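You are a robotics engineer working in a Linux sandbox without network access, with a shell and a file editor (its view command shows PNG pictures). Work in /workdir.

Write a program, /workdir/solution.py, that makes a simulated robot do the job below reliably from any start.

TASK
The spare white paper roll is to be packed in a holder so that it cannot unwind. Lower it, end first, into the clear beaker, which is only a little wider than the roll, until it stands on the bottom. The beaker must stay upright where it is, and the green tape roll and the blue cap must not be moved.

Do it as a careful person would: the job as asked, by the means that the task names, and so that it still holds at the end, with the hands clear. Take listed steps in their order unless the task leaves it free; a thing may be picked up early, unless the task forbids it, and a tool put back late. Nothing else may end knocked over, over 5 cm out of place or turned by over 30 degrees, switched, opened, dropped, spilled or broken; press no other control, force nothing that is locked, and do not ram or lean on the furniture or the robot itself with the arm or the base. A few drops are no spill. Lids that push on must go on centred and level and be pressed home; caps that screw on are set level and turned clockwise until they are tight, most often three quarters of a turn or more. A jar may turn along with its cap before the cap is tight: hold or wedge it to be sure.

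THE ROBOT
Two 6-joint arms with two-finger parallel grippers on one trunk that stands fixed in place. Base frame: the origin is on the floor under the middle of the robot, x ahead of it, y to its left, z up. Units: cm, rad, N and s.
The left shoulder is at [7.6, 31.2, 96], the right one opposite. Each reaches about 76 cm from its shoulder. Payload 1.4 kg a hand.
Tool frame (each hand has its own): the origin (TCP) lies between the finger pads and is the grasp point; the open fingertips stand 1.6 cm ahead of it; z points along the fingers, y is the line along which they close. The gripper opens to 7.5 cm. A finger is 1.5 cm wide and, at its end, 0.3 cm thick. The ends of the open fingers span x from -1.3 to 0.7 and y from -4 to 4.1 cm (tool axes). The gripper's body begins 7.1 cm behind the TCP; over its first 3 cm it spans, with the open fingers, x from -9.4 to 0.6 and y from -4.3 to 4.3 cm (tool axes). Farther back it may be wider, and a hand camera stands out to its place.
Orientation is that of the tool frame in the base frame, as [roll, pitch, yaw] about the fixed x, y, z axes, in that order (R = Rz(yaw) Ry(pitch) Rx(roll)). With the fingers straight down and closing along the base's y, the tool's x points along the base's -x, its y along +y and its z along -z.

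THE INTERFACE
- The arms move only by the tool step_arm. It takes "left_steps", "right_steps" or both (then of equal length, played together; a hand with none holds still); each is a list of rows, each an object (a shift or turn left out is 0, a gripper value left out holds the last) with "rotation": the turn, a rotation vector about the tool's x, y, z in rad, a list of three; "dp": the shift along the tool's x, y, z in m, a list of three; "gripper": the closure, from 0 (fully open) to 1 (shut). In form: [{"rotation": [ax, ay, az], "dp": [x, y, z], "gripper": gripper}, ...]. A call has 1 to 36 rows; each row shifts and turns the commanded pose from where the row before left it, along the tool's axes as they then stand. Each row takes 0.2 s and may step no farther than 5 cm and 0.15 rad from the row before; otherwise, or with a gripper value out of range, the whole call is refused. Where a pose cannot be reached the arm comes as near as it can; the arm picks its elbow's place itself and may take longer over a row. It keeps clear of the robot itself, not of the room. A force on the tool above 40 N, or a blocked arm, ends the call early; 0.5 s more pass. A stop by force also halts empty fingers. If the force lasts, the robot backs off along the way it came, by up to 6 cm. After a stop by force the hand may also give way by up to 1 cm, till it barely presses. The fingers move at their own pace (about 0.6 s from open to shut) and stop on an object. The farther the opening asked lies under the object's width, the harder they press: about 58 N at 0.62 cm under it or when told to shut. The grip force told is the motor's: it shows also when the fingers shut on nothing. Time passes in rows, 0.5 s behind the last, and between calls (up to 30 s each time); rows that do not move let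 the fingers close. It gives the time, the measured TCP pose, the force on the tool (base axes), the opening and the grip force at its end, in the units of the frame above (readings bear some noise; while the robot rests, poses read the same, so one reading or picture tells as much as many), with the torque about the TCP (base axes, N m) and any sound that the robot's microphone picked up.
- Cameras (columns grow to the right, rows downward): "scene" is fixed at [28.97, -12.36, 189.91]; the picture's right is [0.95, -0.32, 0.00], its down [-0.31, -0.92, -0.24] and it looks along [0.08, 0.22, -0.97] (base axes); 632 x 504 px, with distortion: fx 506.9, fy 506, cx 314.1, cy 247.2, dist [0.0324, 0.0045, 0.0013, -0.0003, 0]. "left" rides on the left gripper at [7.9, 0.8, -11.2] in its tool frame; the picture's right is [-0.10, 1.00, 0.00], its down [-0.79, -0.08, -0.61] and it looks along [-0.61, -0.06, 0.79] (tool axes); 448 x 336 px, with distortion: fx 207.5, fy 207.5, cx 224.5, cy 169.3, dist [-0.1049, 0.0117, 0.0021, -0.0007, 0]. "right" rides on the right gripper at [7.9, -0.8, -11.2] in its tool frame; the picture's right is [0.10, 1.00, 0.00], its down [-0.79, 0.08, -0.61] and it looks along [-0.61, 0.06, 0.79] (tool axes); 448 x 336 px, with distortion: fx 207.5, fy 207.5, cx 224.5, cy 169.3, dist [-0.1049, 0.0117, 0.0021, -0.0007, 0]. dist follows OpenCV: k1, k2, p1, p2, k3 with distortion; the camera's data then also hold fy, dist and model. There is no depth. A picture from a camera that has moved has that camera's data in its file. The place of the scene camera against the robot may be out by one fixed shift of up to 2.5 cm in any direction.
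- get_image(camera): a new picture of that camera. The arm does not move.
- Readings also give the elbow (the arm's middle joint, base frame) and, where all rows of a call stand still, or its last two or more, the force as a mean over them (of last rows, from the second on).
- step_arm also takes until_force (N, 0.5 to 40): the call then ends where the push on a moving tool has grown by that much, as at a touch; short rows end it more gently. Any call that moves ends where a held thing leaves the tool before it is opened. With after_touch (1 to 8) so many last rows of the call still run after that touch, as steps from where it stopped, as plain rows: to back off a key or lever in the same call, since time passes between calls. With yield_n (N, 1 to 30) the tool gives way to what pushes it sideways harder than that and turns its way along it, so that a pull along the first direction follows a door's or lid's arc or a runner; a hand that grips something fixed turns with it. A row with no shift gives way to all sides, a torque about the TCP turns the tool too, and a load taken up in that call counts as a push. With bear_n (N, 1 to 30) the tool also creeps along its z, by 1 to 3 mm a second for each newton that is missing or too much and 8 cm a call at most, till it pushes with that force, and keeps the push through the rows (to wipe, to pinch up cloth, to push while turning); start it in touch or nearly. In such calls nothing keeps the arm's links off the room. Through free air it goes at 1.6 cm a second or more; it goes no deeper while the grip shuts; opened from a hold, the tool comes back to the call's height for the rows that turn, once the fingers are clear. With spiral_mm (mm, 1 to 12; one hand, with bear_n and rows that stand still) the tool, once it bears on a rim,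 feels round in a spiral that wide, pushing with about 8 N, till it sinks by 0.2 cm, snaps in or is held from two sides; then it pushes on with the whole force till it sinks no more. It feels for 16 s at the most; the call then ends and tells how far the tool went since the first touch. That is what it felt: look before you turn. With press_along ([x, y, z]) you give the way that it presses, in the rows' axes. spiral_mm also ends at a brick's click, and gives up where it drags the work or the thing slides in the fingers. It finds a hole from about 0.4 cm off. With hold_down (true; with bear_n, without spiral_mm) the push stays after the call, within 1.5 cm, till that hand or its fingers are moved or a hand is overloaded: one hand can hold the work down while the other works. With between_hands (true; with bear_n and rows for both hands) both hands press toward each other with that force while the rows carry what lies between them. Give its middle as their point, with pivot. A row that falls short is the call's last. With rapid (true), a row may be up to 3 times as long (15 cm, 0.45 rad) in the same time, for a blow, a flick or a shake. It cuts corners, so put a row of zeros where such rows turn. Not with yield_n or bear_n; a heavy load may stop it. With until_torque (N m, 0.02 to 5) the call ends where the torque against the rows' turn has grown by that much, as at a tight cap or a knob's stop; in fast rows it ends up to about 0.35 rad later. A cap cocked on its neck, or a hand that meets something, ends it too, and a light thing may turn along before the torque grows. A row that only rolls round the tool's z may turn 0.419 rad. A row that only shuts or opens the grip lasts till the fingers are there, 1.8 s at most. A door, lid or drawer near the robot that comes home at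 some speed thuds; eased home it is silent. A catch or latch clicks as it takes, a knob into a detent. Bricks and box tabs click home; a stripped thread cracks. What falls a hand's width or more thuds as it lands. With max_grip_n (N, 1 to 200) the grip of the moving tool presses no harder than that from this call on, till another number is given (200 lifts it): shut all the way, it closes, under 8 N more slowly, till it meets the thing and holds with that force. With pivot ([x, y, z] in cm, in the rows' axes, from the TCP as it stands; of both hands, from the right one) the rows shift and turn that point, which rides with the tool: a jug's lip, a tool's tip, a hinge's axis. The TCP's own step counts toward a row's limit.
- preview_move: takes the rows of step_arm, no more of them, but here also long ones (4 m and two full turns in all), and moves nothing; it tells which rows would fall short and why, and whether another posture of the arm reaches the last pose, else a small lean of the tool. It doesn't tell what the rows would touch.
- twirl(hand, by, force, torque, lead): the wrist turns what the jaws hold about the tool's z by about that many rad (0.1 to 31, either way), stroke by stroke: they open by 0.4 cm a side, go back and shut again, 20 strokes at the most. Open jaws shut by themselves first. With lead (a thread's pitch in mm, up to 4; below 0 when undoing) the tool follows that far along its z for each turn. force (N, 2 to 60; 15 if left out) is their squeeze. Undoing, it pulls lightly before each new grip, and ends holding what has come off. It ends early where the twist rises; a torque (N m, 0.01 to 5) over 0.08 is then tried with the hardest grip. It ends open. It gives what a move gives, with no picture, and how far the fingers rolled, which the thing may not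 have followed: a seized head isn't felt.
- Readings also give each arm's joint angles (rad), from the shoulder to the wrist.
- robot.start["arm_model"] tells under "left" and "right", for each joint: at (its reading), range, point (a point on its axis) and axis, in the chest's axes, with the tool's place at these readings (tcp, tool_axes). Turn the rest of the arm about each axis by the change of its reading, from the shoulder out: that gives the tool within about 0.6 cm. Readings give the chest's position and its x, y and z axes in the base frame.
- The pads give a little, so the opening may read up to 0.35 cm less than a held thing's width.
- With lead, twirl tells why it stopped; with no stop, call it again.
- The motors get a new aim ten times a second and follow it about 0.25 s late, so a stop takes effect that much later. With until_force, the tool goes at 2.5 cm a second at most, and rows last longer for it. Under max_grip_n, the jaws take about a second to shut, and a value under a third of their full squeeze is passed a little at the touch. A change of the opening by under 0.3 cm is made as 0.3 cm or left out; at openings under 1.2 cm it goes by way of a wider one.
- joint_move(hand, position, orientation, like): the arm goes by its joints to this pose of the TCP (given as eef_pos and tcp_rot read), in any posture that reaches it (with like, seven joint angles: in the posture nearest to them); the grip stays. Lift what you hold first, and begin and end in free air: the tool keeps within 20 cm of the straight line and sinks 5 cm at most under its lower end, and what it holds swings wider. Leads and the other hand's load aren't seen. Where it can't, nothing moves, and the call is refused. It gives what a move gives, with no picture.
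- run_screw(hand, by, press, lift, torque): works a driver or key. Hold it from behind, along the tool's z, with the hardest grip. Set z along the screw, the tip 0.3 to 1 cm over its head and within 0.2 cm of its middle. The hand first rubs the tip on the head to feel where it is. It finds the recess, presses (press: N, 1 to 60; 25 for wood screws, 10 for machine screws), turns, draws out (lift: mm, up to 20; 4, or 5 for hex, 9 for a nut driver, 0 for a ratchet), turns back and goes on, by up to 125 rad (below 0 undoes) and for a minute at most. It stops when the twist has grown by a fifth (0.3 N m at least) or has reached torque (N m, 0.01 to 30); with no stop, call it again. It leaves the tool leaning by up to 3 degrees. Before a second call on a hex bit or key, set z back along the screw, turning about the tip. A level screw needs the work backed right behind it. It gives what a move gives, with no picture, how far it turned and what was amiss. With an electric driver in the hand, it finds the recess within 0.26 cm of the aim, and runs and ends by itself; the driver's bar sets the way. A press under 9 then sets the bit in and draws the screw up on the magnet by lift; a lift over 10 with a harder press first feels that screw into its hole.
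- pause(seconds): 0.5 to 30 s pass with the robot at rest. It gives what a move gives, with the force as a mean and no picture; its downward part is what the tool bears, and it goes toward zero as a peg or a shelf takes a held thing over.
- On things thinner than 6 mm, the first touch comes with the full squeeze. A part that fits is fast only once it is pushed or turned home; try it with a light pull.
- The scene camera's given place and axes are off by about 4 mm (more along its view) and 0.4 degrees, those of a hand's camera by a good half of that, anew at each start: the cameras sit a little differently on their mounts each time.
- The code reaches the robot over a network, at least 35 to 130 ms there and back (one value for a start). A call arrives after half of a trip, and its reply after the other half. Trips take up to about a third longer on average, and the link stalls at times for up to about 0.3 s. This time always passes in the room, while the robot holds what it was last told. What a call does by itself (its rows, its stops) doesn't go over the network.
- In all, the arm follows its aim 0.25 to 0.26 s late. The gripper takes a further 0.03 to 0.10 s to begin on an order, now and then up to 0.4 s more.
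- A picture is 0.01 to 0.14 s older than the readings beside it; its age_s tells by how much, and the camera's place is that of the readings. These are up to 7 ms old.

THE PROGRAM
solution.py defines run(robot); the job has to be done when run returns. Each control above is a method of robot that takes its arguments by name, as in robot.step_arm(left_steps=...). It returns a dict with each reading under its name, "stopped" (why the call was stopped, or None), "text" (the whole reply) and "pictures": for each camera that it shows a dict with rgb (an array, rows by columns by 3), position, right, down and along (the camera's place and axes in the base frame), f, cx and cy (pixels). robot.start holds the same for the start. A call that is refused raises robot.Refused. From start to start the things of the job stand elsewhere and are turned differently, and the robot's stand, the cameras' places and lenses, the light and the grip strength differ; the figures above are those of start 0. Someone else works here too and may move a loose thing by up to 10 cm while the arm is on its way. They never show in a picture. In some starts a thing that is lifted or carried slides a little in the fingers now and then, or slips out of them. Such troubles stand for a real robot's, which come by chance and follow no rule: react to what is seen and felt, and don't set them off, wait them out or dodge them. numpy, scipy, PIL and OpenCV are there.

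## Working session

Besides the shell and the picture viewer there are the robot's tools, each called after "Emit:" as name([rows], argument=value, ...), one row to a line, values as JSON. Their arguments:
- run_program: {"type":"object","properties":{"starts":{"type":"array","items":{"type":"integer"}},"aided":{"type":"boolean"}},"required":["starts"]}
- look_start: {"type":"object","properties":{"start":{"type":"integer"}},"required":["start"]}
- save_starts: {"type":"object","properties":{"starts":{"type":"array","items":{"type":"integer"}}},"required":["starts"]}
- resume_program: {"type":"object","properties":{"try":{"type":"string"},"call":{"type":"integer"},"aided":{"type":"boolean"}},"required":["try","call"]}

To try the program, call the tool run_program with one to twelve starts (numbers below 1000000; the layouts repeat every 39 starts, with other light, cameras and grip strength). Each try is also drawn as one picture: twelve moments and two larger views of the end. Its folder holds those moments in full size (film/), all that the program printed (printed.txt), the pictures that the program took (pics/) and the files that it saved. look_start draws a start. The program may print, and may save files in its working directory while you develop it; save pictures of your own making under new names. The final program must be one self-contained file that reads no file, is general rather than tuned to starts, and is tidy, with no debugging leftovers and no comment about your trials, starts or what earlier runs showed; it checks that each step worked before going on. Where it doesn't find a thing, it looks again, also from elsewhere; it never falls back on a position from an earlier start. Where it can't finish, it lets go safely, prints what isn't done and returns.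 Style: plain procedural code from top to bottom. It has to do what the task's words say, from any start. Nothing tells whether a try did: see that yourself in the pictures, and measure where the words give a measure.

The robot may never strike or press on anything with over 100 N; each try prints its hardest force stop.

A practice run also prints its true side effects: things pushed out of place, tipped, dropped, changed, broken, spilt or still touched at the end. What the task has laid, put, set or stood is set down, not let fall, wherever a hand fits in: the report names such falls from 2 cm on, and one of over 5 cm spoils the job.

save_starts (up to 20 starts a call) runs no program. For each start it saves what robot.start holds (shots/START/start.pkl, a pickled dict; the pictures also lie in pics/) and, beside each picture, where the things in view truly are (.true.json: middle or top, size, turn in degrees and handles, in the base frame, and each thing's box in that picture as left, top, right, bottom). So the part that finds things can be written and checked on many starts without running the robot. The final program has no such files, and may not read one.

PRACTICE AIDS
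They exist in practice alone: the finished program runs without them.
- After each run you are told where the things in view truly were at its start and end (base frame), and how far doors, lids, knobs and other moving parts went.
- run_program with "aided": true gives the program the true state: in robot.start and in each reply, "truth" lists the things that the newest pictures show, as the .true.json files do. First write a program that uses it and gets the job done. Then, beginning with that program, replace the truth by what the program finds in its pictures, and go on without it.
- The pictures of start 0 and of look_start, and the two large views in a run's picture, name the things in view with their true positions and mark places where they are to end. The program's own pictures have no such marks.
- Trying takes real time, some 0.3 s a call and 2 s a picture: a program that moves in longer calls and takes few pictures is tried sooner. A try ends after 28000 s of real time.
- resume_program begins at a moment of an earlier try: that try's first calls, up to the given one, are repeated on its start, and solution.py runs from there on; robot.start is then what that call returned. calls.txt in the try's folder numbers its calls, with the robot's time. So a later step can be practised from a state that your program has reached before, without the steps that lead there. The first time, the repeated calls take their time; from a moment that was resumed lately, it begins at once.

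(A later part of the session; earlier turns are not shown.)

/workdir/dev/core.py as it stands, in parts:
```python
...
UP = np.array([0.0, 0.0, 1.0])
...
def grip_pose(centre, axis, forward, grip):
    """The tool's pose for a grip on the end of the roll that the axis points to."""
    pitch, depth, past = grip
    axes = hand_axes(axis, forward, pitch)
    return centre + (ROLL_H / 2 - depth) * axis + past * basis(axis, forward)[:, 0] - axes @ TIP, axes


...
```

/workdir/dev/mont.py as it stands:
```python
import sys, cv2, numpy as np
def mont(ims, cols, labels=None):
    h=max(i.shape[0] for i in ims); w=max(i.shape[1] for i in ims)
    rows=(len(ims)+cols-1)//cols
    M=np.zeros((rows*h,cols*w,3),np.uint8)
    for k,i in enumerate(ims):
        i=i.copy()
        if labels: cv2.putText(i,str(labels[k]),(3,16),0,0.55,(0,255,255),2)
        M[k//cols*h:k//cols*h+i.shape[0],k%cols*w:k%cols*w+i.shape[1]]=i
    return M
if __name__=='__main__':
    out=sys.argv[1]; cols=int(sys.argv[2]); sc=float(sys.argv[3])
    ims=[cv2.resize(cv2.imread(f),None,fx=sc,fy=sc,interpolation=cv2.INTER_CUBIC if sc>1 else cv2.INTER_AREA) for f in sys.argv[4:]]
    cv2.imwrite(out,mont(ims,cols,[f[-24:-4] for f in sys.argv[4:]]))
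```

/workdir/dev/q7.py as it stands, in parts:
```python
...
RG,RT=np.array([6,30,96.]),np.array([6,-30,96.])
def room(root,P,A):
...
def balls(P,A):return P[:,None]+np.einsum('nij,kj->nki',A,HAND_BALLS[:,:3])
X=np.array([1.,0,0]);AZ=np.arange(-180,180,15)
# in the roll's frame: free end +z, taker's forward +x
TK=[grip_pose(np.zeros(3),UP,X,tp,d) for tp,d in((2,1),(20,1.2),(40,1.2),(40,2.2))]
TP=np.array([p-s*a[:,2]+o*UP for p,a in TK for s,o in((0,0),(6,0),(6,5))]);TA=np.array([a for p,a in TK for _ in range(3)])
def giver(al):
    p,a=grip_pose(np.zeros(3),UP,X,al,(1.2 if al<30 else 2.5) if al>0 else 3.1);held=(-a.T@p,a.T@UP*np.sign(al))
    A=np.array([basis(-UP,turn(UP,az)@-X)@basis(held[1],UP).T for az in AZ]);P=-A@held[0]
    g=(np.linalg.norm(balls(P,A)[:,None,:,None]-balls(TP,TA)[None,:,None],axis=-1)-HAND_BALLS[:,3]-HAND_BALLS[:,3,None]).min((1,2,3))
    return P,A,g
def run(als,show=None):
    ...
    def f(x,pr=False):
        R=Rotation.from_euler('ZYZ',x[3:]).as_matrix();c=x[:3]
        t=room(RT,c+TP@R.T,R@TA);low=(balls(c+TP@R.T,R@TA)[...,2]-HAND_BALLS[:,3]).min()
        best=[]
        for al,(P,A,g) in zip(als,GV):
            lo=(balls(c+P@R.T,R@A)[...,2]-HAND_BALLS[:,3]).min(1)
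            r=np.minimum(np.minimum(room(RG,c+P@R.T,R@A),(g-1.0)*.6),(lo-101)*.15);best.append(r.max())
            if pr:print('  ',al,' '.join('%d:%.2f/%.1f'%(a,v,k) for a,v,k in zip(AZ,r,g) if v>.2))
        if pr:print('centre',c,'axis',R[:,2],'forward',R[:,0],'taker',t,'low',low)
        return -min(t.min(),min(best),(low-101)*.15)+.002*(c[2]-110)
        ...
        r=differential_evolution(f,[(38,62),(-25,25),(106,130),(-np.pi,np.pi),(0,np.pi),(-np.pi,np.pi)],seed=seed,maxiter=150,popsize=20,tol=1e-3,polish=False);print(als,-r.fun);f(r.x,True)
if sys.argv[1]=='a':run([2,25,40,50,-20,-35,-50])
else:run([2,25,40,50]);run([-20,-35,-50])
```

Emit:
run_program(starts=[20,1,10,3,25,35], aided=true)

```text
start 20: the program ran to its end; ended at 2221 s after 740 calls; force stops 0; side effects: none; picture: runs/015_start20/film.png
truly, at the start (base frame, cm): paper roll middle [61.8, 8.4, 92.8], turned 8.0 degrees; lab beaker middle [79.8, -7.6, 94.7], turned 26.0 degrees; insulating tape middle [76.0, 13.9, 90.9], turned 164.0 degrees; cap middle [68.0, 27.7, 91.3], turned -90.0 degrees
truly, at the end (base frame, cm): paper roll middle [65.5, 10.8, 92.8], turned 104.0 degrees; lab beaker middle [79.8, -7.6, 94.7], turned 26.0 degrees; insulating tape middle [76.0, 13.9, 90.9], turned 164.0 degrees; cap middle [68.0, 27.7, 91.3], turned -90.0 degrees
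  plan (array([ 0.93, -0.37,  0.  ]), (50, 2.5, 0.2))
== hand_over 177.2 (2, 1.05, -0.3)
== hand_over 252.4 (40, 2.2, 0.4)
== hand_over 331.9 (2, 1.05, -0.3)
Trouble: the roll isn't in the fingers.
== hand_over 548.9 (2, 1.05, -0.3)
Trouble: the roll isn't in the fingers.
== hand_over 762.4 (2, 1.05, -0.3)
Trouble: the roll isn't in the fingers.
== hand_over 979.1 (2, 1.05, -0.3)
Trouble: the roll isn't in the fingers.
== hand_over 1190.3 (2, 1.05, -0.3)
Trouble: the roll isn't in the fingers.
== hand_over 1408.8 (2, 1.05, -0.3)
Trouble: the roll isn't in the fingers.
== hand_over 1619.1 (2, 1.05, -0.3)
== hand_over 1693.7 (40, 2.2, 0.4)
== hand_over 1772.5 (2, 1.05, -0.3)
   !! stopped stopped in row 10 (left hand): the arm was blocked; the commanded pose is now the measured one
Trouble: the left arm was stopped: stopped in row 10 (left hand): the arm was blocked; the commanded pose is now the measured one.
== hand_over 1990.6 (40, 2.2, 0.4)
== hand_over 2056.9 (2, 1.05, -0.3)
   !! reach ["right hand out of reach, approached as far as the arm can: row 1 (row 1: the arm can't take that pose from this posture; short by 0.0 cm
Trouble: the roll isn't in the fingers.
Not done: the roll doesn't stand in the beaker.

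start 1: the program ran to its end; ended at 311 s after 103 calls; force stops 0; side effects: none; picture: runs/015_start1/film.png
truly, at the start (base frame, cm): paper roll middle [68.6, 13.3, 92.8], turned 155.0 degrees; lab beaker middle [69.1, -7.9, 94.7], turned -24.0 degrees; insulating tape middle [74.9, 22.5, 90.9], turned -165.0 degrees; cap middle [73.5, 31.5, 91.3], turned -90.0 degrees; blue crate middle [60.5, -53.5, 95.2], turned -90.0 degrees
truly, at the end (base frame, cm): paper roll middle [69.4, -8.1, 93.2], turned 134.0 degrees; lab beaker middle [69.1, -7.9, 94.7], turned -24.0 degrees; insulating tape middle [74.9, 22.5, 90.9], turned -165.0 degrees; cap middle [73.5, 31.5, 91.3], turned -90.0 degrees; blue crate middle [60.5, -53.5, 95.2], turned -90.0 degrees
  plan (array([ 0.96, -0.26,  0.  ]), (41, 2.2, 0.2))
== hand_over 173.5 (28, 1.2, 0.2)
  RELEASE roll-rim [-0.08 -0.12 -1.87] tilts 178 0 fall 4.5 meant [ 0.06 -0.11 -1.69] depth 1.19
Done: the roll stands on the bottom of the beaker.

start 10: the program ran to its end; ended at 174 s after 69 calls; force stops 0; side effects: none; picture: runs/015_start10/film.png
truly, at the start (base frame, cm): paper roll middle [52.8, 24.9, 92.8], turned 8.0 degrees; lab beaker middle [49.4, -4.3, 94.7], turned 154.0 degrees; insulating tape middle [71.2, 15.8, 90.9], turned 158.0 degrees; cap middle [58.0, 33.2, 91.3], turned -90.0 degrees; blue crate middle [55.5, -48.5, 95.2], turned -90.0 degrees
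truly, at the end (base frame, cm): paper roll middle [49.3, -4.2, 93.2], turned -23.0 degrees; lab beaker middle [49.7, -4.2, 94.7], turned 153.0 degrees; insulating tape middle [71.2, 15.8, 90.9], turned 158.0 degrees; cap middle [58.0, 33.2, 91.3], turned -90.0 degrees; blue crate middle [55.5, -48.5, 95.2], turned -90.0 degrees
  plan (array([ 1.  , -0.08,  0.  ]), (42, 1.2, 0.2))
  RELEASE roll-rim [ 0.08 -0.19 -2.07] tilts 2 0 fall 4.3 meant [ 0.04 -0.02 -1.66] depth 1.08
Done: the roll stands on the bottom of the beaker.

start 3: the program ran to its end; ended at 333 s after 126 calls; force stops 0; side effects: none; picture: runs/015_start3/film.png
truly, at the start (base frame, cm): paper roll middle [50.7, 15.8, 92.8], turned -145.0 degrees; lab beaker middle [69.4, 3.3, 94.7], turned 62.0 degrees; insulating tape middle [73.8, 31.9, 90.9], turned 117.0 degrees; cap middle [58.0, 31.8, 91.3], turned -90.0 degrees; blue crate middle [55.5, -48.5, 95.2], turned -90.0 degrees
truly, at the end (base frame, cm): paper roll middle [69.3, 3.3, 93.2], turned 77.0 degrees; lab beaker middle [69.4, 3.3, 94.7], turned 62.0 degrees; insulating tape middle [73.8, 31.9, 90.9], turned 117.0 degrees; cap middle [58.0, 31.8, 91.3], turned -90.0 degrees; blue crate middle [55.5, -48.5, 95.2], turned -90.0 degrees
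  plan (array([ 0.95, -0.3 ,  0.  ]), (50, 2.5, 0.2))
== hand_over 178.4 (14, 1.2, 0.2)
  RELEASE roll-rim [-0.29 -0.18 -1.57] tilts 179 0 fall 4.7 meant [-0.03  0.03 -1.44] depth 1.24
Done: the roll stands on the bottom of the beaker.

start 25: the program ran to its end; ended at 172 s after 72 calls; force stops 0; side effects: none; picture: runs/015_start25/film.png
truly, at the start (base frame, cm): paper roll middle [71.4, 19.6, 92.8], turned 44.0 degrees; lab beaker middle [54.6, -3.4, 94.7], turned 121.0 degrees; insulating tape middle [74.4, 33.4, 90.9], turned -73.0 degrees; cap middle [58.0, 29.6, 91.3], turned -90.0 degrees; blue crate middle [55.5, -48.5, 95.2], turned -90.0 degrees
truly, at the end (base frame, cm): paper roll middle [54.6, -3.6, 93.2], turned 20.0 degrees; lab beaker middle [54.8, -3.8, 94.7], turned 116.0 degrees; insulating tape middle [74.4, 33.4, 90.9], turned -73.0 degrees; cap middle [58.0, 29.6, 91.3], turned -90.0 degrees; blue crate middle [55.5, -48.5, 95.2], turned -90.0 degrees
  plan (array([ 0.99, -0.15,  0.  ]), (38, 1.2, 0.2))
  RELEASE roll-rim [ 0.   -0.17 -1.47] tilts 2 0 fall 4.8 meant [-0.06 -0.1  -1.44] depth 1.32
Done: the roll stands on the bottom of the beaker.

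start 35: the program ran to its end; ended at 165 s after 69 calls; force stops 0; side effects: none; picture: runs/015_start35/film.png
truly, at the start (base frame, cm): paper roll middle [51.2, 23.6, 92.8], turned -80.0 degrees; lab beaker middle [60.1, 19.0, 94.7], turned 169.0 degrees; insulating tape middle [65.9, 36.9, 90.9], turned -71.0 degrees; cap middle [58.0, 36.1, 91.3], turned -90.0 degrees; blue crate middle [55.5, -53.5, 95.2], turned -90.0 degrees
truly, at the end (base frame, cm): paper roll middle [60.4, 19.2, 93.2], turned -84.0 degrees; lab beaker middle [60.6, 18.8, 94.7], turned 166.0 degrees; insulating tape middle [65.9, 36.9, 90.9], turned -71.0 degrees; cap middle [58.0, 36.1, 91.3], turned -90.0 degrees; blue crate middle [55.5, -53.5, 95.2], turned -90.0 degrees
  plan (array([ 0.99, -0.12,  0.  ]), (42, 1.2, 0.2))
  RELEASE roll-rim [-0.   -0.04 -1.57] tilts 0 0 fall 4.7 meant [ 0.04  0.15 -1.47] depth 1.42
Done: the roll stands on the bottom of the beaker.
```

```bash
cd /workdir; sed -n '/== hand_over/,$p' runs/015_start20/out.txt | head -90 | cut -c1-200; echo; sed -n '/== hand_over/,$p' runs/015_start3/out.txt | cut -c1-200
```

```text
== hand_over 177.2 (2, 1.05, -0.3)
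  fit#16 left roll s=1.50 at [ 52.3   23.39 112.52] moved [ 0.36 -0.5  -0.23] daxis [ 0.08 -0.02 -0.11] err [ 1.2  -1.01 -0.51]
  held left [ 0.86 -0.07  2.45] pitch 40.9 depth 2.06 w 5.37 t 192.7
  fit#17 right roll s=1.01 at [ 52.35  24.31 113.32] moved [0.05 0.92 0.8 ] daxis [ 0.02 -0.04 -0.16] err [ 1.25 -0.09  0.29]
== close_in 216.7 
  settle [ 45.08  20.68 111.64] [0.15] first [0.05 0.04 0.14] last [0.05 0.04 0.14] F [-2.7 -6.6  0.5] q3 1.48 pitch -17.1
  fit#18 right roll s=1.18 at [ 51.98  24.26 113.25] moved [-0.37 -0.05 -0.07] daxis [-0.02 -0.02 -0.1 ] err [ 0.88 -0.14  0.22]
  settle [ 47.5   21.21 112.35] [0.16] first [-0.16  0.01 -0.04] last [-0.16  0.01 -0.04] F [-4.1 -4.7 -0.7] q3 1.35 pitch -17.3
  fit#19 right roll s=1.06 at [ 51.85  24.46 113.3 ] moved [-0.12  0.2   0.05] daxis [ 0.06 -0.01 -0.05] err [ 0.85 -0.04  0.27]
  settle [ 50.25  21.86 113.27] [0.12, 0.12] first [-0.11  0.01 -0.06] last [-0.08  0.05 -0.08] F [-7.  -8.1  0.2] q3 1.18 pitch -17.1
  fit#20 right roll s=0.78 at [ 51.77  24.5  113.3 ] moved [-0.08  0.04 -0.01] daxis [ 0.08  0.   -0.02] err [ 0.77 -0.    0.17]
  opening 6 6.01
  opening 0 5.37
  fit#21 right roll s=0.84 at [ 51.81  24.4  113.45] moved [ 0.05 -0.1   0.12] daxis [0.17 0.05 0.05] err [ 0.81 -0.1   0.32]
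  held right [2.18 0.07 1.94] pitch -9.9 depth 1.31 w 5.37 t 233.6
  opening 7.5 7.48
  fit#22 right roll s=1.85 at [ 51.6   24.63 113.33] moved [-0.23  0.24 -0.06] daxis [0.01 0.   0.  ] err [0.5  0.13 0.6 ]
  held right [2.45 0.06 1.75] pitch -10.6 depth 1.01 w 5.37 t 252.4
== hand_over 252.4 (40, 2.2, 0.4)
  fit#23 right roll s=1.99 at [ 52.15 -24.19 112.98] moved [ 0.12 -0.15 -0.12] daxis [-0.1  -0.    0.13] err [ 0.25  0.01 -0.45]
  held right [2.32 0.07 1.92] pitch -1.3 depth 1.08 w 5.37 t 272.7
  fit#24 left roll s=2.61 at [ 52.42 -24.51 114.15] moved [ 0.27 -0.32  1.17] daxis [ 0.01 -0.01  0.04] err [ 0.62 -0.21  0.62]
== close_in 293.6 
  settle [ 49.02 -17.52 113.26] [0.29] first [0.01 0.29 0.02] last [0.01 0.29 0.02] F [-4.   4.1 -1.1] q3 1.51 pitch -9.1
  fit#25 left roll s=2.23 at [ 52.52 -24.37 114.26] moved [0.1  0.14 0.11] daxis [-0.01  0.    0.01] err [ 0.72 -0.07  0.63]
  settle [ 50.82 -19.81 113.86] [0.08] first [ 0.08  0.   -0.01] last [ 0.08  0.   -0.01] F [-3.9  4.4 -0.7] q3 1.28 pitch -9.1
  fit#26 left roll s=1.71 at [ 52.45 -24.44 114.25] moved [-0.07 -0.07 -0.02] daxis [ 0.02 -0.   -0.01] err [ 0.65 -0.14  0.62]
  settle [ 52.48 -22.29 114.31] [0.29, 0.02] first [-0.09  0.08  0.26] last [ 0.02 -0.01  0.02] F [-4.6  5.7 -1. ] q3 1.03 pitch -9.2
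  fit#27 left roll s=1.47 at [ 52.43 -24.41 114.36] moved [-0.02  0.03  0.11] daxis [ 0.01 -0.   -0.  ] err [ 0.63 -0.11  0.73]
  opening 6 5.96
  opening 0 5.39
  fit#28 left roll s=1.16 at [ 52.54 -24.2  114.48] moved [0.11 0.21 0.11] daxis [ 0.13 -0.04  0.04] err [0.74 0.2  0.85]
  held left [ 1.09 -0.07  1.55] pitch 31.4 depth 2.41 w 5.39 t 311.1
  opening 7.5 7.46
  fit#29 left roll s=1.67 at [ 52.43 -24.46 114.42] moved [-0.13 -0.26  0.01] daxis [-0.1   0.04 -0.03] err [0.53 0.04 1.59]
  held left [ 1.34 -0.05  1.69] pitch 37.8 depth 2.17 w 5.39 t 331.9
== hand_over 331.9 (2, 1.05, -0.3)
  fit#30 left roll s=2.02 at [ 52.03  23.99 112.44] moved [ 0.07 -0.03  0.01] daxis [-0. -0. -0.] err [ 0.93 -0.51 -0.29]
  held left [ 1.35 -0.06  1.74] pitch 37.6 depth 2.13 w 5.39 t 349.3
  fit#31 right roll s=1.04 at [ 52.16  24.54 112.91] moved [0.13 0.54 0.47] daxis [ 0.03  0.   -0.01] err [1.16 0.04 0.08]
== close_in 373.6 
  settle [ 45.14  20.47 111.17] [0.29] first [-0.13 -0.13  0.22] last [-0.13 -0.13  0.22] F [-2.4 -4.8 -1. ] q3 1.54 pitch -16.3
  fit#32 right roll s=1.25 at [ 51.68  24.48 112.93] moved [-0.48 -0.05  0.02] daxis [-0.09 -0.02 -0.07] err [ 0.68 -0.02  0.1 ]
  settle [ 47.36  21.25 111.94] [0.13] first [-0.06  0.    0.11] last [-0.06  0.    0.11] F [-2.7 -5.1  0.7] q3 1.38 pitch -16.8
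  fit#33 right roll s=1.15 at [ 51.85  24.45 113.08] moved [ 0.16 -0.03  0.15] daxis [0.11 0.03 0.03] err [ 0.85 -0.15  0.25]
  settle [ 50.44  21.74 113.  ] [0.14] first [-0.1   0.05 -0.09] last [-0.1   0.05 -0.09] F [-5.1 -5.1  0.2] q3 1.23 pitch -16.3
  fit#34 right roll s=1.14 at [ 51.78  24.25 113.25] moved [-0.07 -0.2   0.17] daxis [ 0.03  0.   -0.01] err [ 0.78 -0.35  0.42]
  settle [ 50.39  21.53 113.17] [0.62, 0.11] first [ 0.24  0.17 -0.54] last [ 0.06 -0.03  0.09] F [ 5.8  6.6 -0.8] q3 1.25 pitch -16.2
  fit#35 right roll s=1.04 at [ 51.87  23.88 113.42] moved [ 0.1  -0.36  0.17] daxis [-0.01 -0.   -0.02] err [ 0.87 -0.72  0.59]
  settle [ 50.48  21.17 113.32] [0.2, 0.17, 0.09] first [-0.11  0.12 -0.12] last [-0.03  0.04 -0.07] F [-0.4 -1.2 -2.4] q3 1.26 pitch -16.3
  fit#36 right roll s=1.05 at [ 52.21  23.25 113.49] moved [ 0.33 -0.63  0.07] daxis [ 0.08  0.01 -0.01] err [ 1.21 -1.35  0.66]
  settle [ 50.89  20.5  113.39] [0.45, 0.19, 0.07] first [-0.16  0.14  0.4 ] last [-0.03 -0.06 -0.03] F [ 0.3  1.7 -1.2] q3 1.30 pitch -16.0
  fit#37 right roll s=1.08 at [ 52.1   23.35 113.63] moved [-0.11  0.1   0.15] daxis [0.05 0.02 0.03] err [ 1.1  -1.25  0.7 ]
  opening 6 5.96
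  opening 0 0.0
  opening 7.5 7.48
Trouble: the roll isn't in the fingers.
== withdraw 432.1 
  opening 7.5 7.48
  scan#39 beaker_score [80.65 -7.75 99.5 ] [ 0. -0.  1.] s=1.38 err [ 0.67 -0.24 -0.  ]
== survey 450.1 
  fit#40 left roll s=1.78 at [ 71.12   1.59 114.04] moved [-0.02 -0.   -0.02] daxis [ 0.01 -0.01  0.  ] err [ 0.42 -0.21  0.71]
  held left [ 1.35 -0.02  1.73] pitch 36.9 depth 2.13 w 5.39 t 472.6
  fit#41 left beak s=2.63 at [ 80.81  -6.76 100.22] moved [0.17 0.99 0.72] daxis [-0.04 -0.01 -0.  ] err [0.84 0.75 0.72]
     errors [-0.03 -0.04  0.01  1.54 -0.82 -1.46] [ 0.67 -0.46  0.26] thing [80.63 -7.72 99.5 ]
  fit#42 left roll s=1.75 at [ 63.73  -7.26 116.25] moved [-0.03 -0.03  0.02] daxis [ 0. -0.  0.] err [ 0.93 -1.16  0.02]
  held left [ 1.38 -0.03  1.71] pitch 36.8 depth 2.12 w 5.39 t 483.8
  fit#43 left beak s=2.69 at [80.55 -7.91 99.43] moved [-0.08 -0.18 -0.07] daxis [ 0.02 -0.02 -0.  ] err [ 0.57 -0.39 -0.07]
     errors [-0.03  0.04  0.09  0.7  -0.35 -1.72] [ 0.23 -0.36  0.03] thing [80.64 -7.73 99.5 ]
== survey 503.5 
  fit#44 right beak s=2.63 at [79.85 -7.52 97.19] moved [-0.79  0.21 -2.31] daxis [ 0.09  0.   -0.  ] err [-0.13 -0.01 -2.31]
     errors [-0.01 -0.06 -0.29 -3.93 -0.25 -1.21] [-0.95 -0.2  -0.28] thing [80.68 -7.74 99.5 ]
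  fit#45 right beak s=2.75 at [81.43 -7.89 99.55] moved [ 0.75 -0.15  0.05] daxis [-0.05 -0.03 -0.  ] err [ 1.45 -0.37  0.05]
     errors [ 0.11  0.16 -0.25 -4.14 -2.86 -0.94] [-1.73  0.85 -0.02] thing [80.7 -7.8 99.5]
== hand_over 548.9 (2, 1.05, -0.3)
  fit#46 left roll s=2.00 at [ 52.31  24.18 112.92] moved [ 0.08  0.   -0.03] daxis [-0.02  0.    0.02] err [ 0.81 -1.42 -1.21]
  held left [ 1.34 -0.05  1.77] pitch 38.2 depth 2.12 w 5.39 t 559.6
  fit#47 right roll s=1.07 at [ 52.84  25.54 114.35] moved [0.53 1.36 1.43] daxis [-0.02 -0.01 -0.03] err [ 1.34 -0.06  0.22]
== close_in 584.0 
  settle [ 45.82  21.51 112.55] [0.18] first [-0.11 -0.11 -0.09] last [-0.11 -0.11 -0.09] F [-1.9 -4.4 -0.3] q3 1.45 pitch -16.4
  fit#48 right roll s=1.24 at [ 52.64  25.43 114.17] moved [-0.2  -0.11 -0.18] daxis [0.09 0.02 0.03] err [ 1.14 -0.07  0.04]
  settle [ 48.52  21.93 113.28] [0.09] first [-0.04 -0.04 -0.06] last [-0.04 -0.04 -0.06] F [-4.2 -4.6 -0.3] q3 1.32 pitch -16.0
  fit#49 right roll s=1.19 at [ 52.31  25.59 114.1 ] moved [-0.33  0.16 -0.08] daxis [-0.09 -0.02 -0.05] err [ 0.81  0.09 -0.03]
  settle [ 50.89  22.89 113.99] [0.19, 0.08] first [-0.13  0.1   0.08] last [ 0.06  0.05 -0.03] F [0.6 2.3 0. ] q3 1.10 pitch -16.4
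  fit#50 right roll s=1.03 at [ 52.24  25.41 114.17] moved [-0.08 -0.18  0.07] daxis [0.06 0.01 0.02] err [ 0.74 -0.09  0.04]
  settle [ 50.86  22.68 114.08] [0.83, 0.1] first [ 0.16  0.22 -0.78] last [-0.   -0.02  0.1 ] F [ 3.   4.3 -0.3] q3 1.13 pitch -16.2
  fit#51 right roll s=1.02 at [ 52.34  24.98 114.36] moved [ 0.11 -0.43  0.19] daxis [-0.01  0.    0.01] err [ 0.84 -0.52  0.23]
  settle [ 50.96  22.26 114.28] [0.04] first [-0.03 -0.02  0.03] last [-0.03 -0.02  0.03] F [3.2 6.8 0.4] q3 1.15 pitch -16.2
  fit#52 right roll s=1.20 at [ 52.79  24.22 114.59] moved [ 0.45 -0.76  0.23] daxis [0.1  0.02 0.  ] err [ 1.29 -1.28  0.46]
  settle [ 51.51  21.45 114.52] [0.13, 0.14, 0.42, 0.14, 0.11] first [0.06 0.   0.11] last [ 0.09 -0.03  0.05] F [-1.7 -3.9 -0.1] q3 1.19 pitch -15.8

== hand_over 178.4 (14, 1.2, 0.2)
  fit#16 left roll s=1.82 at [ 52.19  24.08 112.54] moved [ 0.06 -0.02 -0.02] daxis [ 0.   -0.   -0.01] err [-0.81 -0.52  0.01]
  held left [ 0.77 -0.03  1.82] pitch 49.6 depth 2.54 w 5.4 t 195.3
  fit#17 right roll s=1.16 at [ 53.77  23.73 112.79] moved [ 1.59 -0.35  0.25] daxis [-0.05 -0.02 -0.07] err [ 0.67 -0.97  0.26]
== close_in 218.1 
  settle [ 47.58  18.66 111.48] [0.19] first [-0.08 -0.13  0.12] last [-0.08 -0.13  0.12] F [-2.9 -5.2  0.7] q3 1.56 pitch -13.9
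  fit#18 right roll s=1.37 at [ 53.15  24.57 112.66] moved [-0.63  0.84 -0.13] daxis [0.03 0.01 0.03] err [ 0.05 -0.13  0.13]
  settle [ 49.65  20.64 112.11] [0.22] first [-0.12 -0.09  0.16] last [-0.12 -0.09  0.16] F [-4.3 -4.1  0. ] q3 1.36 pitch -13.6
  fit#19 right roll s=1.33 at [ 53.09  24.59 112.86] moved [-0.06  0.02  0.2 ] daxis [ 0. -0. -0.] err [-0.01 -0.21  0.33]
  settle [ 52.24  21.88 113.01] [0.24, 0.35, 0.31, 0.26, 0.05] first [-0.1   0.03  0.22] last [ 0.04 -0.01 -0.03] F [ 1.6  2.  -0.8] q3 1.13 pitch -13.7
  fit#20 right roll s=1.19 at [ 52.95  24.66 113.  ] moved [-0.14  0.07  0.14] daxis [-0.01 -0.   -0.  ] err [-0.15 -0.14  0.47]
  settle [ 52.09  21.95 113.15] [0.11, 0.11, 0.11, 0.21, 0.07] first [ 0.03 -0.   -0.11] last [-0.    0.04 -0.05] F [-1.7 -3.  -1.6] q3 1.13 pitch -13.7
  fit#21 right roll s=1.15 at [ 52.97  24.65 112.97] moved [ 0.02 -0.01 -0.04] daxis [0.   0.   0.01] err [-0.13 -0.15  0.44]
  opening 6 6.0
  opening 0 5.4
  fit#22 right roll s=1.13 at [ 52.98  24.64 113.11] moved [ 0.05 -0.03  0.03] daxis [0.01 0.   0.  ] err [-0.12 -0.16  0.58]
  held right [2.13 0.01 1.83] pitch 13.5 depth 1.26 w 5.4 t 244.4
  opening 7.5 7.49
  fit#23 right roll s=1.52 at [ 52.96  24.64 113.11] moved [-0.02  0.01  0.01] daxis [-0. -0.  0.] err [-0.04 -0.26  1.08]
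  held right [2.14 0.02 1.81] pitch 13.6 depth 1.26 w 5.4 t 264.7
== lower_in 264.7 
  fit#24 right roll s=0.97 at [ 62.45   0.1  104.78] moved [ 0.14  0.08 -0.02] daxis [-0. -0.  0.] err [-0.55 -0.2  -0.05]
  held right [2.12 0.01 1.97] pitch 13.8 depth 1.24 w 5.4 t 276.1
  settle [ 67.42   2.46 106.28] [0.51] first [-0.1   0.03  0.5 ] last [-0.1   0.03  0.5 ] F [1.6 1.4 0.8] q3 0.46 pitch 13.8
  fit#25 right roll s=0.93 at [ 68.6    3.17 104.25] moved [ 0.03  0.04 -0.  ] daxis [0. 0. 0.] err [-0.2  -0.13  0.22]
  held right [2.11 0.02 2.01] pitch 13.7 depth 1.24 w 5.4 t 282.9
  fit#26 right beak s=0.97 at [69.18  3.39 99.7 ] moved [0.51 0.28 0.2 ] daxis [ 0.   -0.02 -0.  ] err [-0.32 -0.08  0.2 ]
     errors [ 0.03  0.26 -0.71 -1.91 -0.2  -2.39] [-2.38 -0.18  0.21] thing [68.71  3.09 99.5 ]
  settle [ 67.43   2.41 105.58] [0.42] first [-0.11 -0.06  0.4 ] last [-0.11 -0.06  0.4 ] F [-4.8 -1.9 -2.9] q3 0.52 pitch 13.7
  settle [ 67.43   2.41 104.98] [0.77, 0.39, 0.8, 0.87, 0.81, 0.39] first [-0.11 -0.06  0.76] last [ 0.05  0.05 -0.39] F [-4.5 -2.3 -4.1] q3 0.56 pitch 13.7
  settle [ 67.43   2.41 104.28] [0.38] first [0.03 0.04 0.37] last [0.03 0.04 0.37] F [6.7 3.  0.3] q3 0.62 pitch 13.7
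  settle [ 67.43   2.41 103.46] [0.37] first [0.03 0.04 0.37] last [0.03 0.04 0.37] F [6.4 3.1 1.1] q3 0.69 pitch 13.7
  settle [ 67.43   2.41 102.65] [0.54, 0.1] first [0.09 0.04 0.53] last [-0.05 -0.04 -0.08] F [9.6 4.7 0.6] q3 0.75 pitch 13.7
  settle [ 67.43   2.41 101.83] [0.32] first [-0.07 -0.04 -0.31] last [-0.07 -0.04 -0.31] F [ 6.3  3.3 -0.6] q3 0.80 pitch 13.7
  settle [ 67.43   2.41 101.01] [0.48, 0.15] first [-0.03  0.06  0.48] last [-0.03  0.12 -0.08] F [-11.1  -5.4  -2.8] q3 0.80 pitch 13.7
  settle [ 67.43   2.41 100.51] [0.07] first [-0.03  0.02  0.06] last [-0.03  0.02  0.06] F [ 8.   5.  -1.5] q3 0.84 pitch 13.7
  RELEASE roll-rim [-0.29 -0.18 -1.57] tilts 179 0 fall 4.7 meant [-0.03  0.03 -1.44] depth 1.24
  opening 6.2 6.19
  opening 4.2 4.18
  opening 7.5 7.49
== check_packed 307.6 
  fit#28 right beak s=2.40 at [68.65  3.2  99.24] moved [-0.07  0.11 -0.26] daxis [ 0.02  0.   -0.  ] err [-0.85 -0.28 -0.26]
  fit#29 right roll s=2.10 at [68.43  3.04 93.  ] moved [-0.12 -0.15  0.01] daxis [-0.01  0.01  0.  ] err [-0.87 -0.26 -0.23]
Done: the roll stands on the bottom of the beaker.
```

View /workdir/runs/015_start3/film.png

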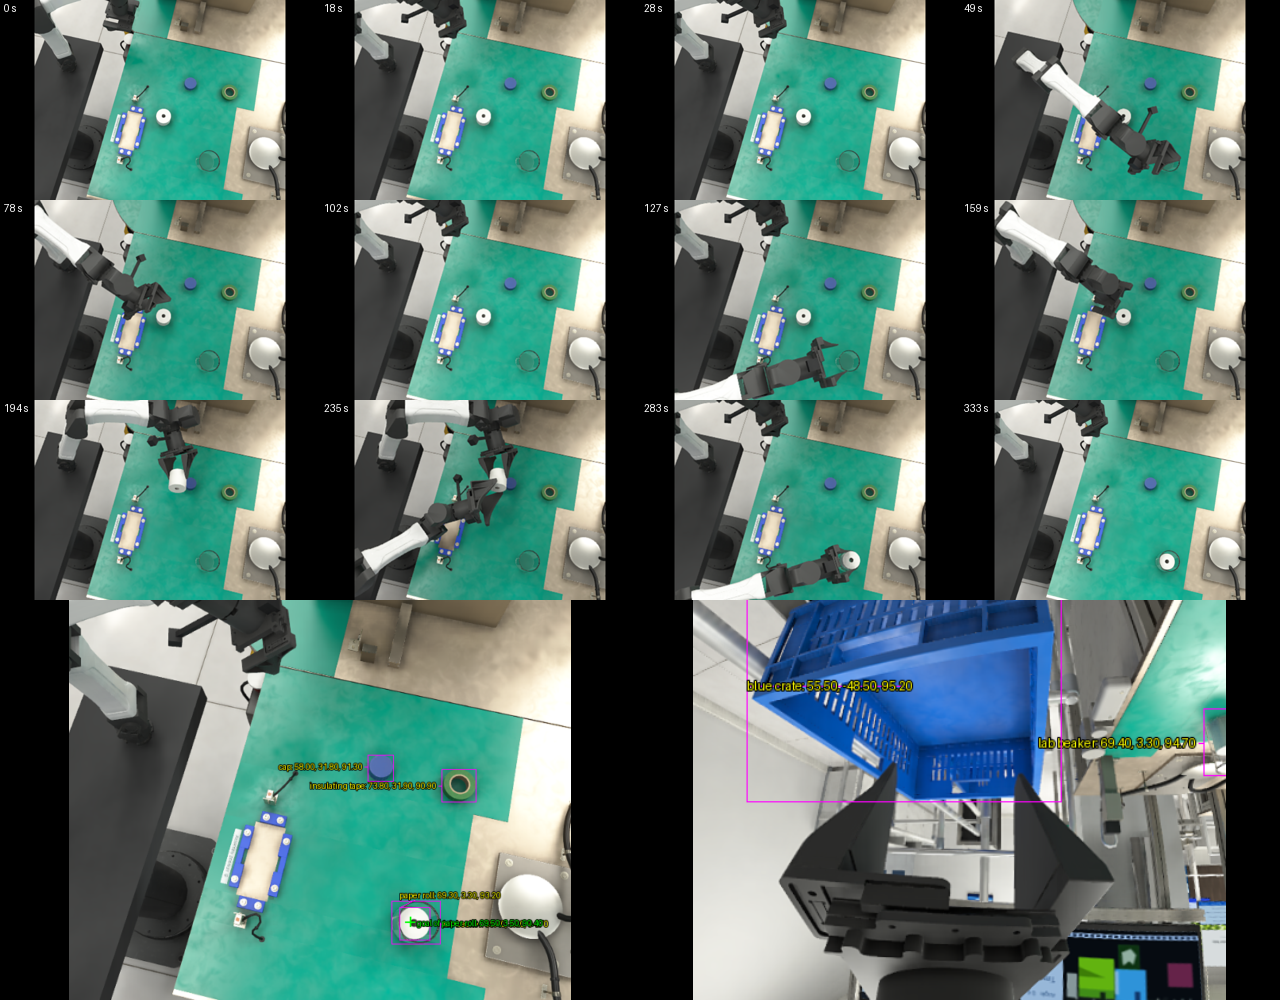

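```bash
cd /workdir; python3 dev/show.py '015_start20:17,18,20,21,34,36,26,27' '015_start3:17,18,19,21' -f
```

```text
(no output)
```

View /workdir/dev/m.png

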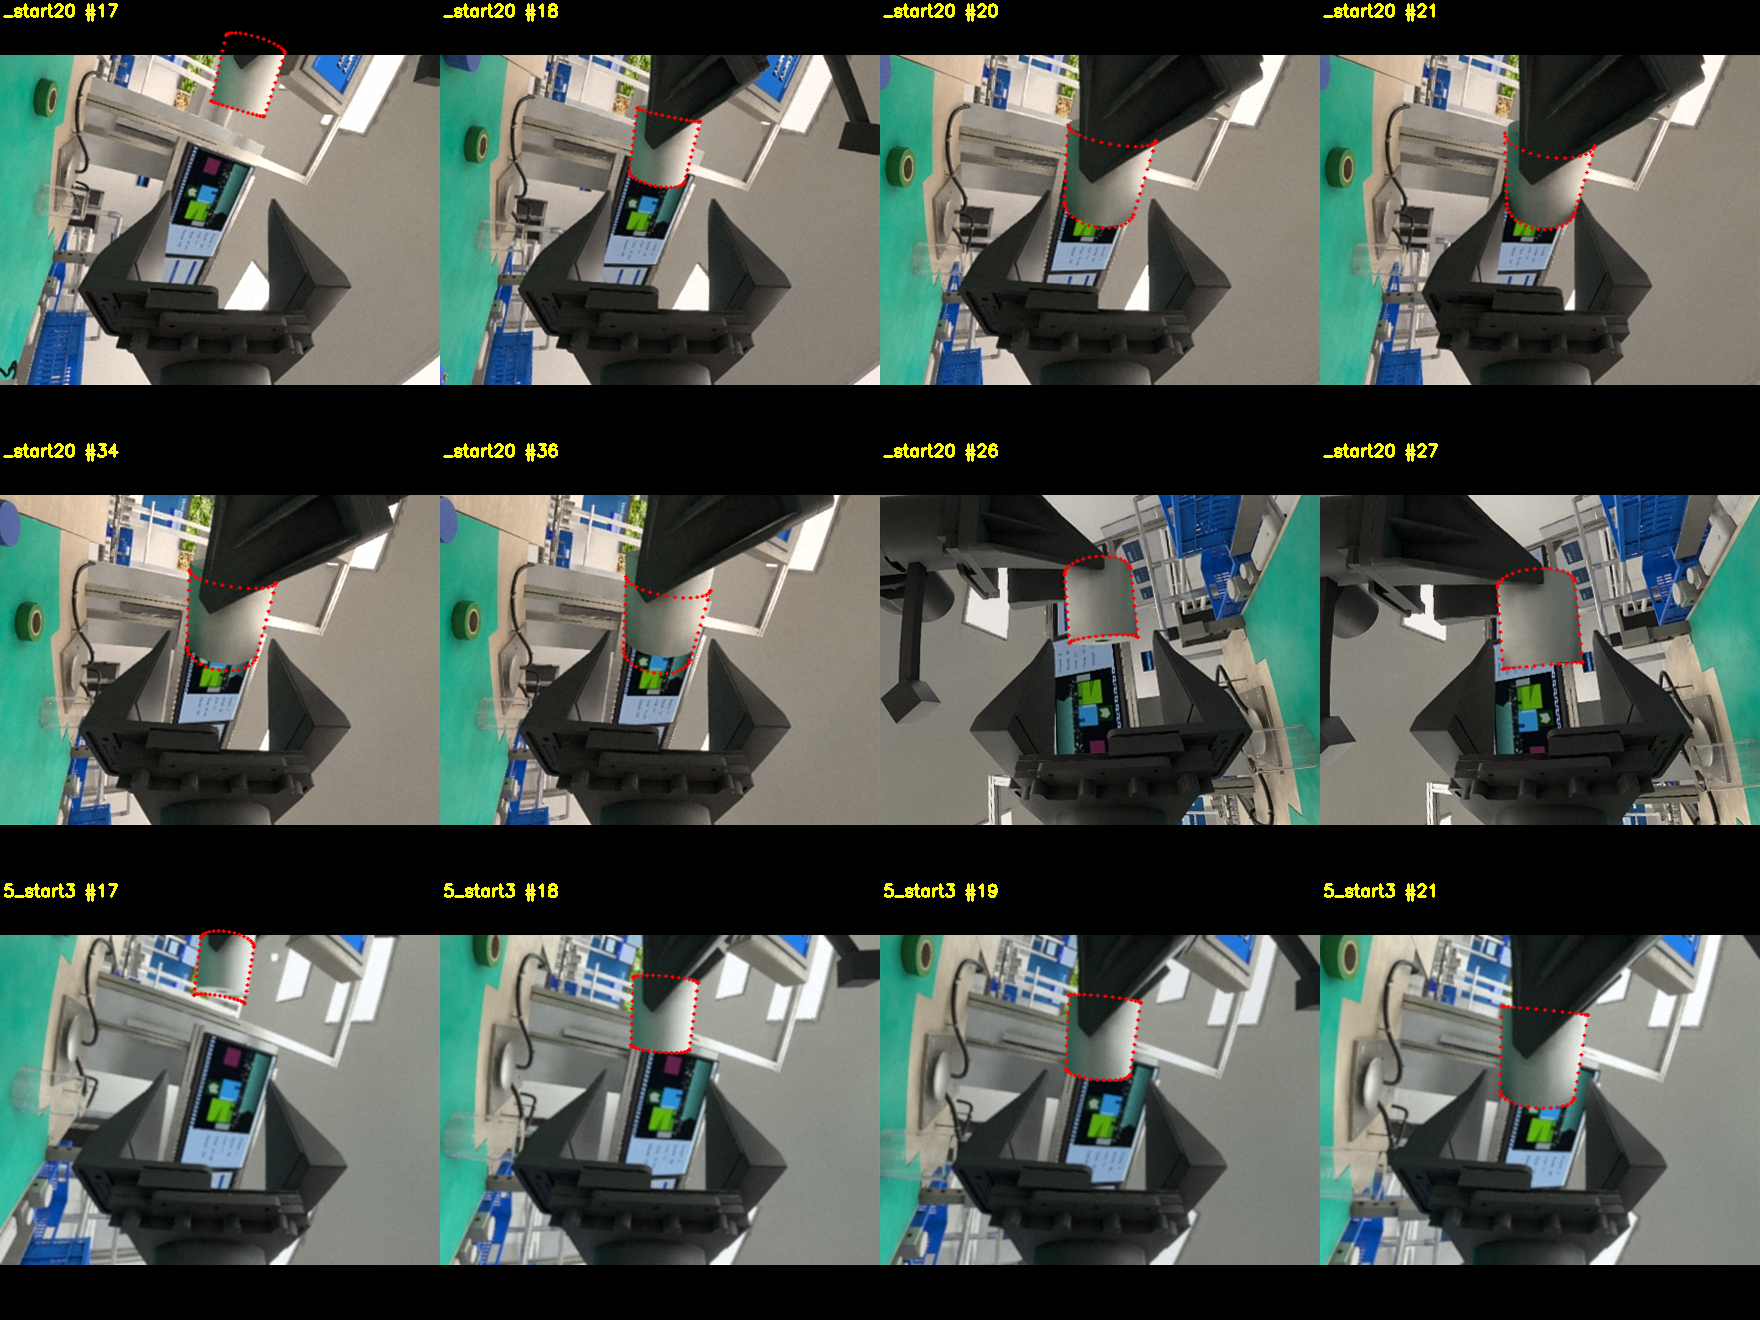

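```bash
cd /workdir; python3 - <<'E'
s=open('dev/q7.py').read()
s=s.replace('AZ=np.arange(-180,180,15)','AZ=np.array([0])')
s=s.replace('grip_pose(np.zeros(3),UP,X,tp,d)','grip_pose(np.zeros(3),UP,X,(tp,d,.2))').replace('grip_pose(np.zeros(3),UP,X,al,(1.2 if al<30 else 2.5) if al>0 else 3.1)','grip_pose(np.zeros(3),UP,X,(al,(1.2 if al<30 else 2.5) if al>0 else 3.1,.2 if al>0 else 1.2))')
s=s.replace('((0,0),(6,0),(6,5))','((0,0),(6,0),(8,2))')
s=s.replace('r=np.minimum(np.minimum(room(RG,c+P@R.T,R@A),(g-1.0)*.6),(lo-101)*.15)','r=np.minimum(np.minimum(room(RG,c+P@R.T,R@A),room(RG,c+(P-6*A[:,:,2])@R.T,R@A)+.1),(lo-101)*.15)').replace('if v>.2','if v>-2')
s=s[:s.index("if sys.argv[1]")]+'''
if sys.argv[1]=='a':run([2,25,40,50]);run([32,40,50])
else:run([-25,-35,-45]);run([2,15,30])
'''
open('dev/q9.py','w').write(s)
E
python3 dev/q9.py a > /tmp/a.txt & python3 dev/q9.py b > /tmp/b.txt; wait; cat /tmp/a.txt /tmp/b.txt
```

```text
[2, 25, 40, 50] -0.2453375200968312
   2 0:-0.23/2.1
   25 0:-0.23/2.3
   40 0:0.23/1.0
   50 0:0.22/1.0
centre [ 44.69 -15.21 115.78] axis [-0.11 -0.77 -0.62] forward [ 0.31  0.57 -0.76] taker [ 0.16 -0.12 -0.22  0.16  0.11 -0.08 -0.16  0.14 -0.23 -0.21  0.15 -0.15] low 109.53673496536175
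[2, 25, 40, 50] -0.41812939622490575
   2 0:-0.31/2.1
   25 0:-0.31/2.3
   40 0:-0.36/1.0
   50 0:-0.39/1.0
centre [ 55.69   6.92 114.16] axis [-0.24 -0.5   0.84] forward [-0.15  0.87  0.47] taker [-0.02 -0.25 -0.33  0.28  0.19  0.16 -0.41 -0.41 -0.41 -0.41 -0.2  -0.41] low 98.31924282852471
[32, 40, 50] 0.0833838501611626
   32 0:0.11/1.0
   40 0:0.20/1.0
   50 0:0.18/1.0
centre [ 38.31   1.01 115.39] axis [ 0.68 -0.56  0.47] forward [0.52 0.82 0.23] taker [0.65 0.58 0.56 0.56 0.4  0.3  0.26 0.14 0.09 0.28 0.15 0.1 ] low 106.28579769093905
[32, 40, 50] 0.08826076879536679
   32 0:0.11/1.0
   40 0:0.20/1.0
   50 0:0.20/1.0
centre [ 38.1    0.87 116.59] axis [ 0.67 -0.56  0.49] forward [0.52 0.82 0.24] taker [0.68 0.61 0.6  0.56 0.4  0.31 0.27 0.15 0.1  0.29 0.16 0.11] low 107.19208911792714
[-25, -35, -45] 0.11489606869065572
   -25 0:0.13/-0.0
   -35 0:0.19/0.1
   -45 0:0.16/0.2
centre [ 38.     0.79 118.76] axis [ 0.45 -0.55  0.7 ] forward [0.38 0.83 0.4 ] taker [0.4  0.21 0.16 0.52 0.37 0.28 0.33 0.19 0.13 0.34 0.21 0.14] low 104.95967559431499
[-25, -35, -45] 0.11450462318944246
   -25 0:0.13/-0.0
   -35 0:0.19/0.1
   -45 0:0.16/0.2
centre [ 38.    -1.12 118.8 ] axis [ 0.42 -0.57  0.71] forward [0.42 0.81 0.41] taker [0.4  0.21 0.15 0.53 0.36 0.27 0.34 0.2  0.13 0.35 0.21 0.14] low 104.89944100633208
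[2, 15, 30] -0.41132132753463957
   2 0:0.14/2.1
   15 0:-0.32/2.2
   30 0:-0.40/1.0
centre [ 59.56  10.18 110.76] axis [-0.37 -0.36  0.86] forward [-0.25  0.93  0.29] taker [-0.41 -0.41 -0.41 -0.41 -0.19 -0.16 -0.41 -0.41 -0.41 -0.41 -0.41 -0.41] low 98.47359411466064
[2, 15, 30] -0.42494338913888746
   2 0:-0.41/2.1
   15 0:-0.41/2.2
   30 0:-0.41/1.0
centre [ 61.65 -19.37 117.57] axis [-0.02  0.04  1.  ] forward [ 0.41  0.91 -0.02] taker [ 0.1   0.14 -0.18 -0.41 -0.41 -0.41 -0.41 -0.41 -0.41 -0.41 -0.41 -0.41] low 110.29158846174013
```

```bash
cd /workdir; grep -n -B12 -A3 "blocked" runs/015_start20/out.txt | head -30 | cut -c1-180; grep -n "== withdraw" runs/015_start20/out.txt | sed -n 7p; grep -n -E "blocked" -B4 runs/015_start20/calls.txt | cut -c1-220 | head; python3 - <<'E'
import pickle
L=pickle.load(open('/workdir/runs/015_start20/log.pkl','rb'));print(L[20]['truth']['paper roll'],L[22]['truth']['paper roll'])
E
```

```text
348-  fit#144 right roll s=1.10 at [ 52.08  25.19 114.43] moved [ 0.02 -0.56  0.05] daxis [0.04 0.01 0.  ] err [ 0.88 -0.41  0.3 ]
349-  settle [ 50.79  22.43 114.34] [0.23, 0.23, 0.19, 0.19, 0.13, 0.09] first [ 0.09  0.03 -0.21] last [ 0.05 -0.05 -0.06] F [ 1.7  3.6 -0.9] q3 1.16 pitch -15.9
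350-  fit#145 right roll s=1.17 at [ 52.14  24.51 114.57] moved [ 0.05 -0.68  0.15] daxis [ 0.04  0.01 -0.01] err [ 0.94 -1.19  0.44]
351-  settle [ 50.88  21.73 114.49] [0.44, 0.08] first [0.02 0.03 0.44] last [0.01 0.01 0.08] F [1.9 3.4 1.1] q3 1.21 pitch -15.8
352-  fit#146 right roll s=1.07 at [ 52.3   25.17 114.47] moved [ 0.17  0.67 -0.1 ] daxis [0.09 0.03 0.03] err [ 1.1  -0.53  0.34]
353-  settle [ 51.14  22.35 114.43] [0.56, 0.25, 0.04] first [-0.24 -0.05  0.5 ] last [-0.03 -0.    0.02] F [-0.6  0.   0.6] q3 1.17 pitch -15.4
354-  fit#147 right roll s=1.23 at [ 52.02  25.86 114.37] moved [-0.28  0.69 -0.1 ] daxis [-0.04 -0.01 -0.  ] err [0.82 0.16 0.24]
355-  opening 6 5.96
356-  opening 0 5.35
357-  fit#148 right roll s=1.30 at [ 52.42  25.28 114.64] moved [ 0.42 -0.58  0.22] daxis [0.21 0.09 0.06] err [ 1.22 -0.42  0.51]
358-  held right [2.38 0.01 2.16] pitch -10.8 depth 1.16 w 5.35 t 1846.2
359-  opening 7.5 7.46
360:   !! stopped stopped in row 10 (left hand): the arm was blocked; the commanded pose is now the measured one
361:Trouble: the left arm was stopped: stopped in row 10 (left hand): the arm was blocked; the commanded pose is now the measured one.
362-== withdraw 1852.9 
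363-  opening 7.5 7.46
364-  scan#150 beaker_score [80.64 -7.76 99.5 ] [ 0. -0.  1.] s=1.37 err [ 0.66 -0.25 -0.  ]
362:== withdraw 1852.9 
{'name': 'paper roll', 'centre': [51.0, 24.5, 113.1], 'size': [5.5, 5.5, 5.7], 'yaw': -66.0, 'tilt': 102, 'foot_top_z': [109.6, 116.5]} {'name': 'paper roll', 'centre': [51.1, 24.5, 112.7], 'size': [5.5, 5.5, 5.7], 'yaw': -68.0, 'tilt': 103, 'foot_top_z': [109.3, 116.2]}
```

```bash
cd /workdir; awk '$0 ~ /18[45][0-9]\./' runs/015_start20/calls.txt | cut -c1-250; head -3 runs/015_start20/calls.txt | cut -c1-200; sed -n 335,347p runs/015_start20/out.txt | cut -c1-170; ls runs/015_start20/pics | wc -l;  python3 dev/show.py '015_start20:148,22,21' -f
```

```text
602 1840.2 s step_arm
603 1841.3 s step_arm
604 1842.2 s step_arm
605 1842.2 s get_image
606 1844.6 s step_arm
607 1846.2 s step_arm
608 1846.2 s get_image
609 1848.4 s step_arm
610 1850.4 s step_arm
611 1852.9 s step_arm
612 1853.6 s step_arm
613 1854.5 s step_arm
614 1855.5 s step_arm
615 1856.2 s joint_move
1 1.6 s step_arm
2 2.4 s joint_move
3 5.9 s step_arm
  opening 7.5 7.46
  fit#139 left roll s=1.73 at [ 52.48 -25.61 114.18] moved [-0.01 -0.03  0.04] daxis [ 0.02 -0.    0.01] err [ 0.78 -1.01  0.95]
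  held left [ 1.58 -0.04  1.72] pitch 36.1 depth 1.95 w 5.37 t 1772.5
== hand_over 1772.5 (2, 1.05, -0.3)
  fit#140 left roll s=2.16 at [ 52.13  24.11 112.51] moved [ 0.1  -0.02 -0.05] daxis [-0.02  0.    0.03] err [ 0.83 -1.49 -1.52]
  held left [ 1.54 -0.05  1.81] pitch 38.3 depth 1.94 w 5.37 t 1789.8
  fit#141 right roll s=1.26 at [ 52.33  25.69 113.95] moved [0.2  1.58 1.44] daxis [0.01 0.   0.01] err [ 1.13  0.09 -0.08]
== close_in 1814.1 
  settle [ 45.38  21.52 112.14] [0.11] first [-0.05 -0.08  0.04] last [-0.05 -0.08  0.04] F [-2.8 -5.1  0.1] q3 1.47 pitch -16.3
  fit#142 right roll s=1.27 at [ 52.17  25.7  114.14] moved [-0.17  0.01  0.19] daxis [0.03 0.01 0.03] err [0.97 0.1  0.11]
  settle [ 48.05  22.2  113.22] [0.38] first [-0.23  0.05  0.31] last [-0.23  0.05  0.31] F [-3.9 -4.5  0.6] q3 1.32 pitch -16.1
  fit#143 right roll s=1.30 at [ 52.06  25.75 114.38] moved [-0.11  0.05  0.24] daxis [ 0.01  0.   -0.  ] err [0.86 0.15 0.35]
  settle [ 50.73  23.   114.29] [0.06] first [ 0.04 -0.04  0.02] last [ 0.04 -0.04  0.02] F [-4.4 -4.8 -0.4] q3 1.11 pitch -16.1
310
```

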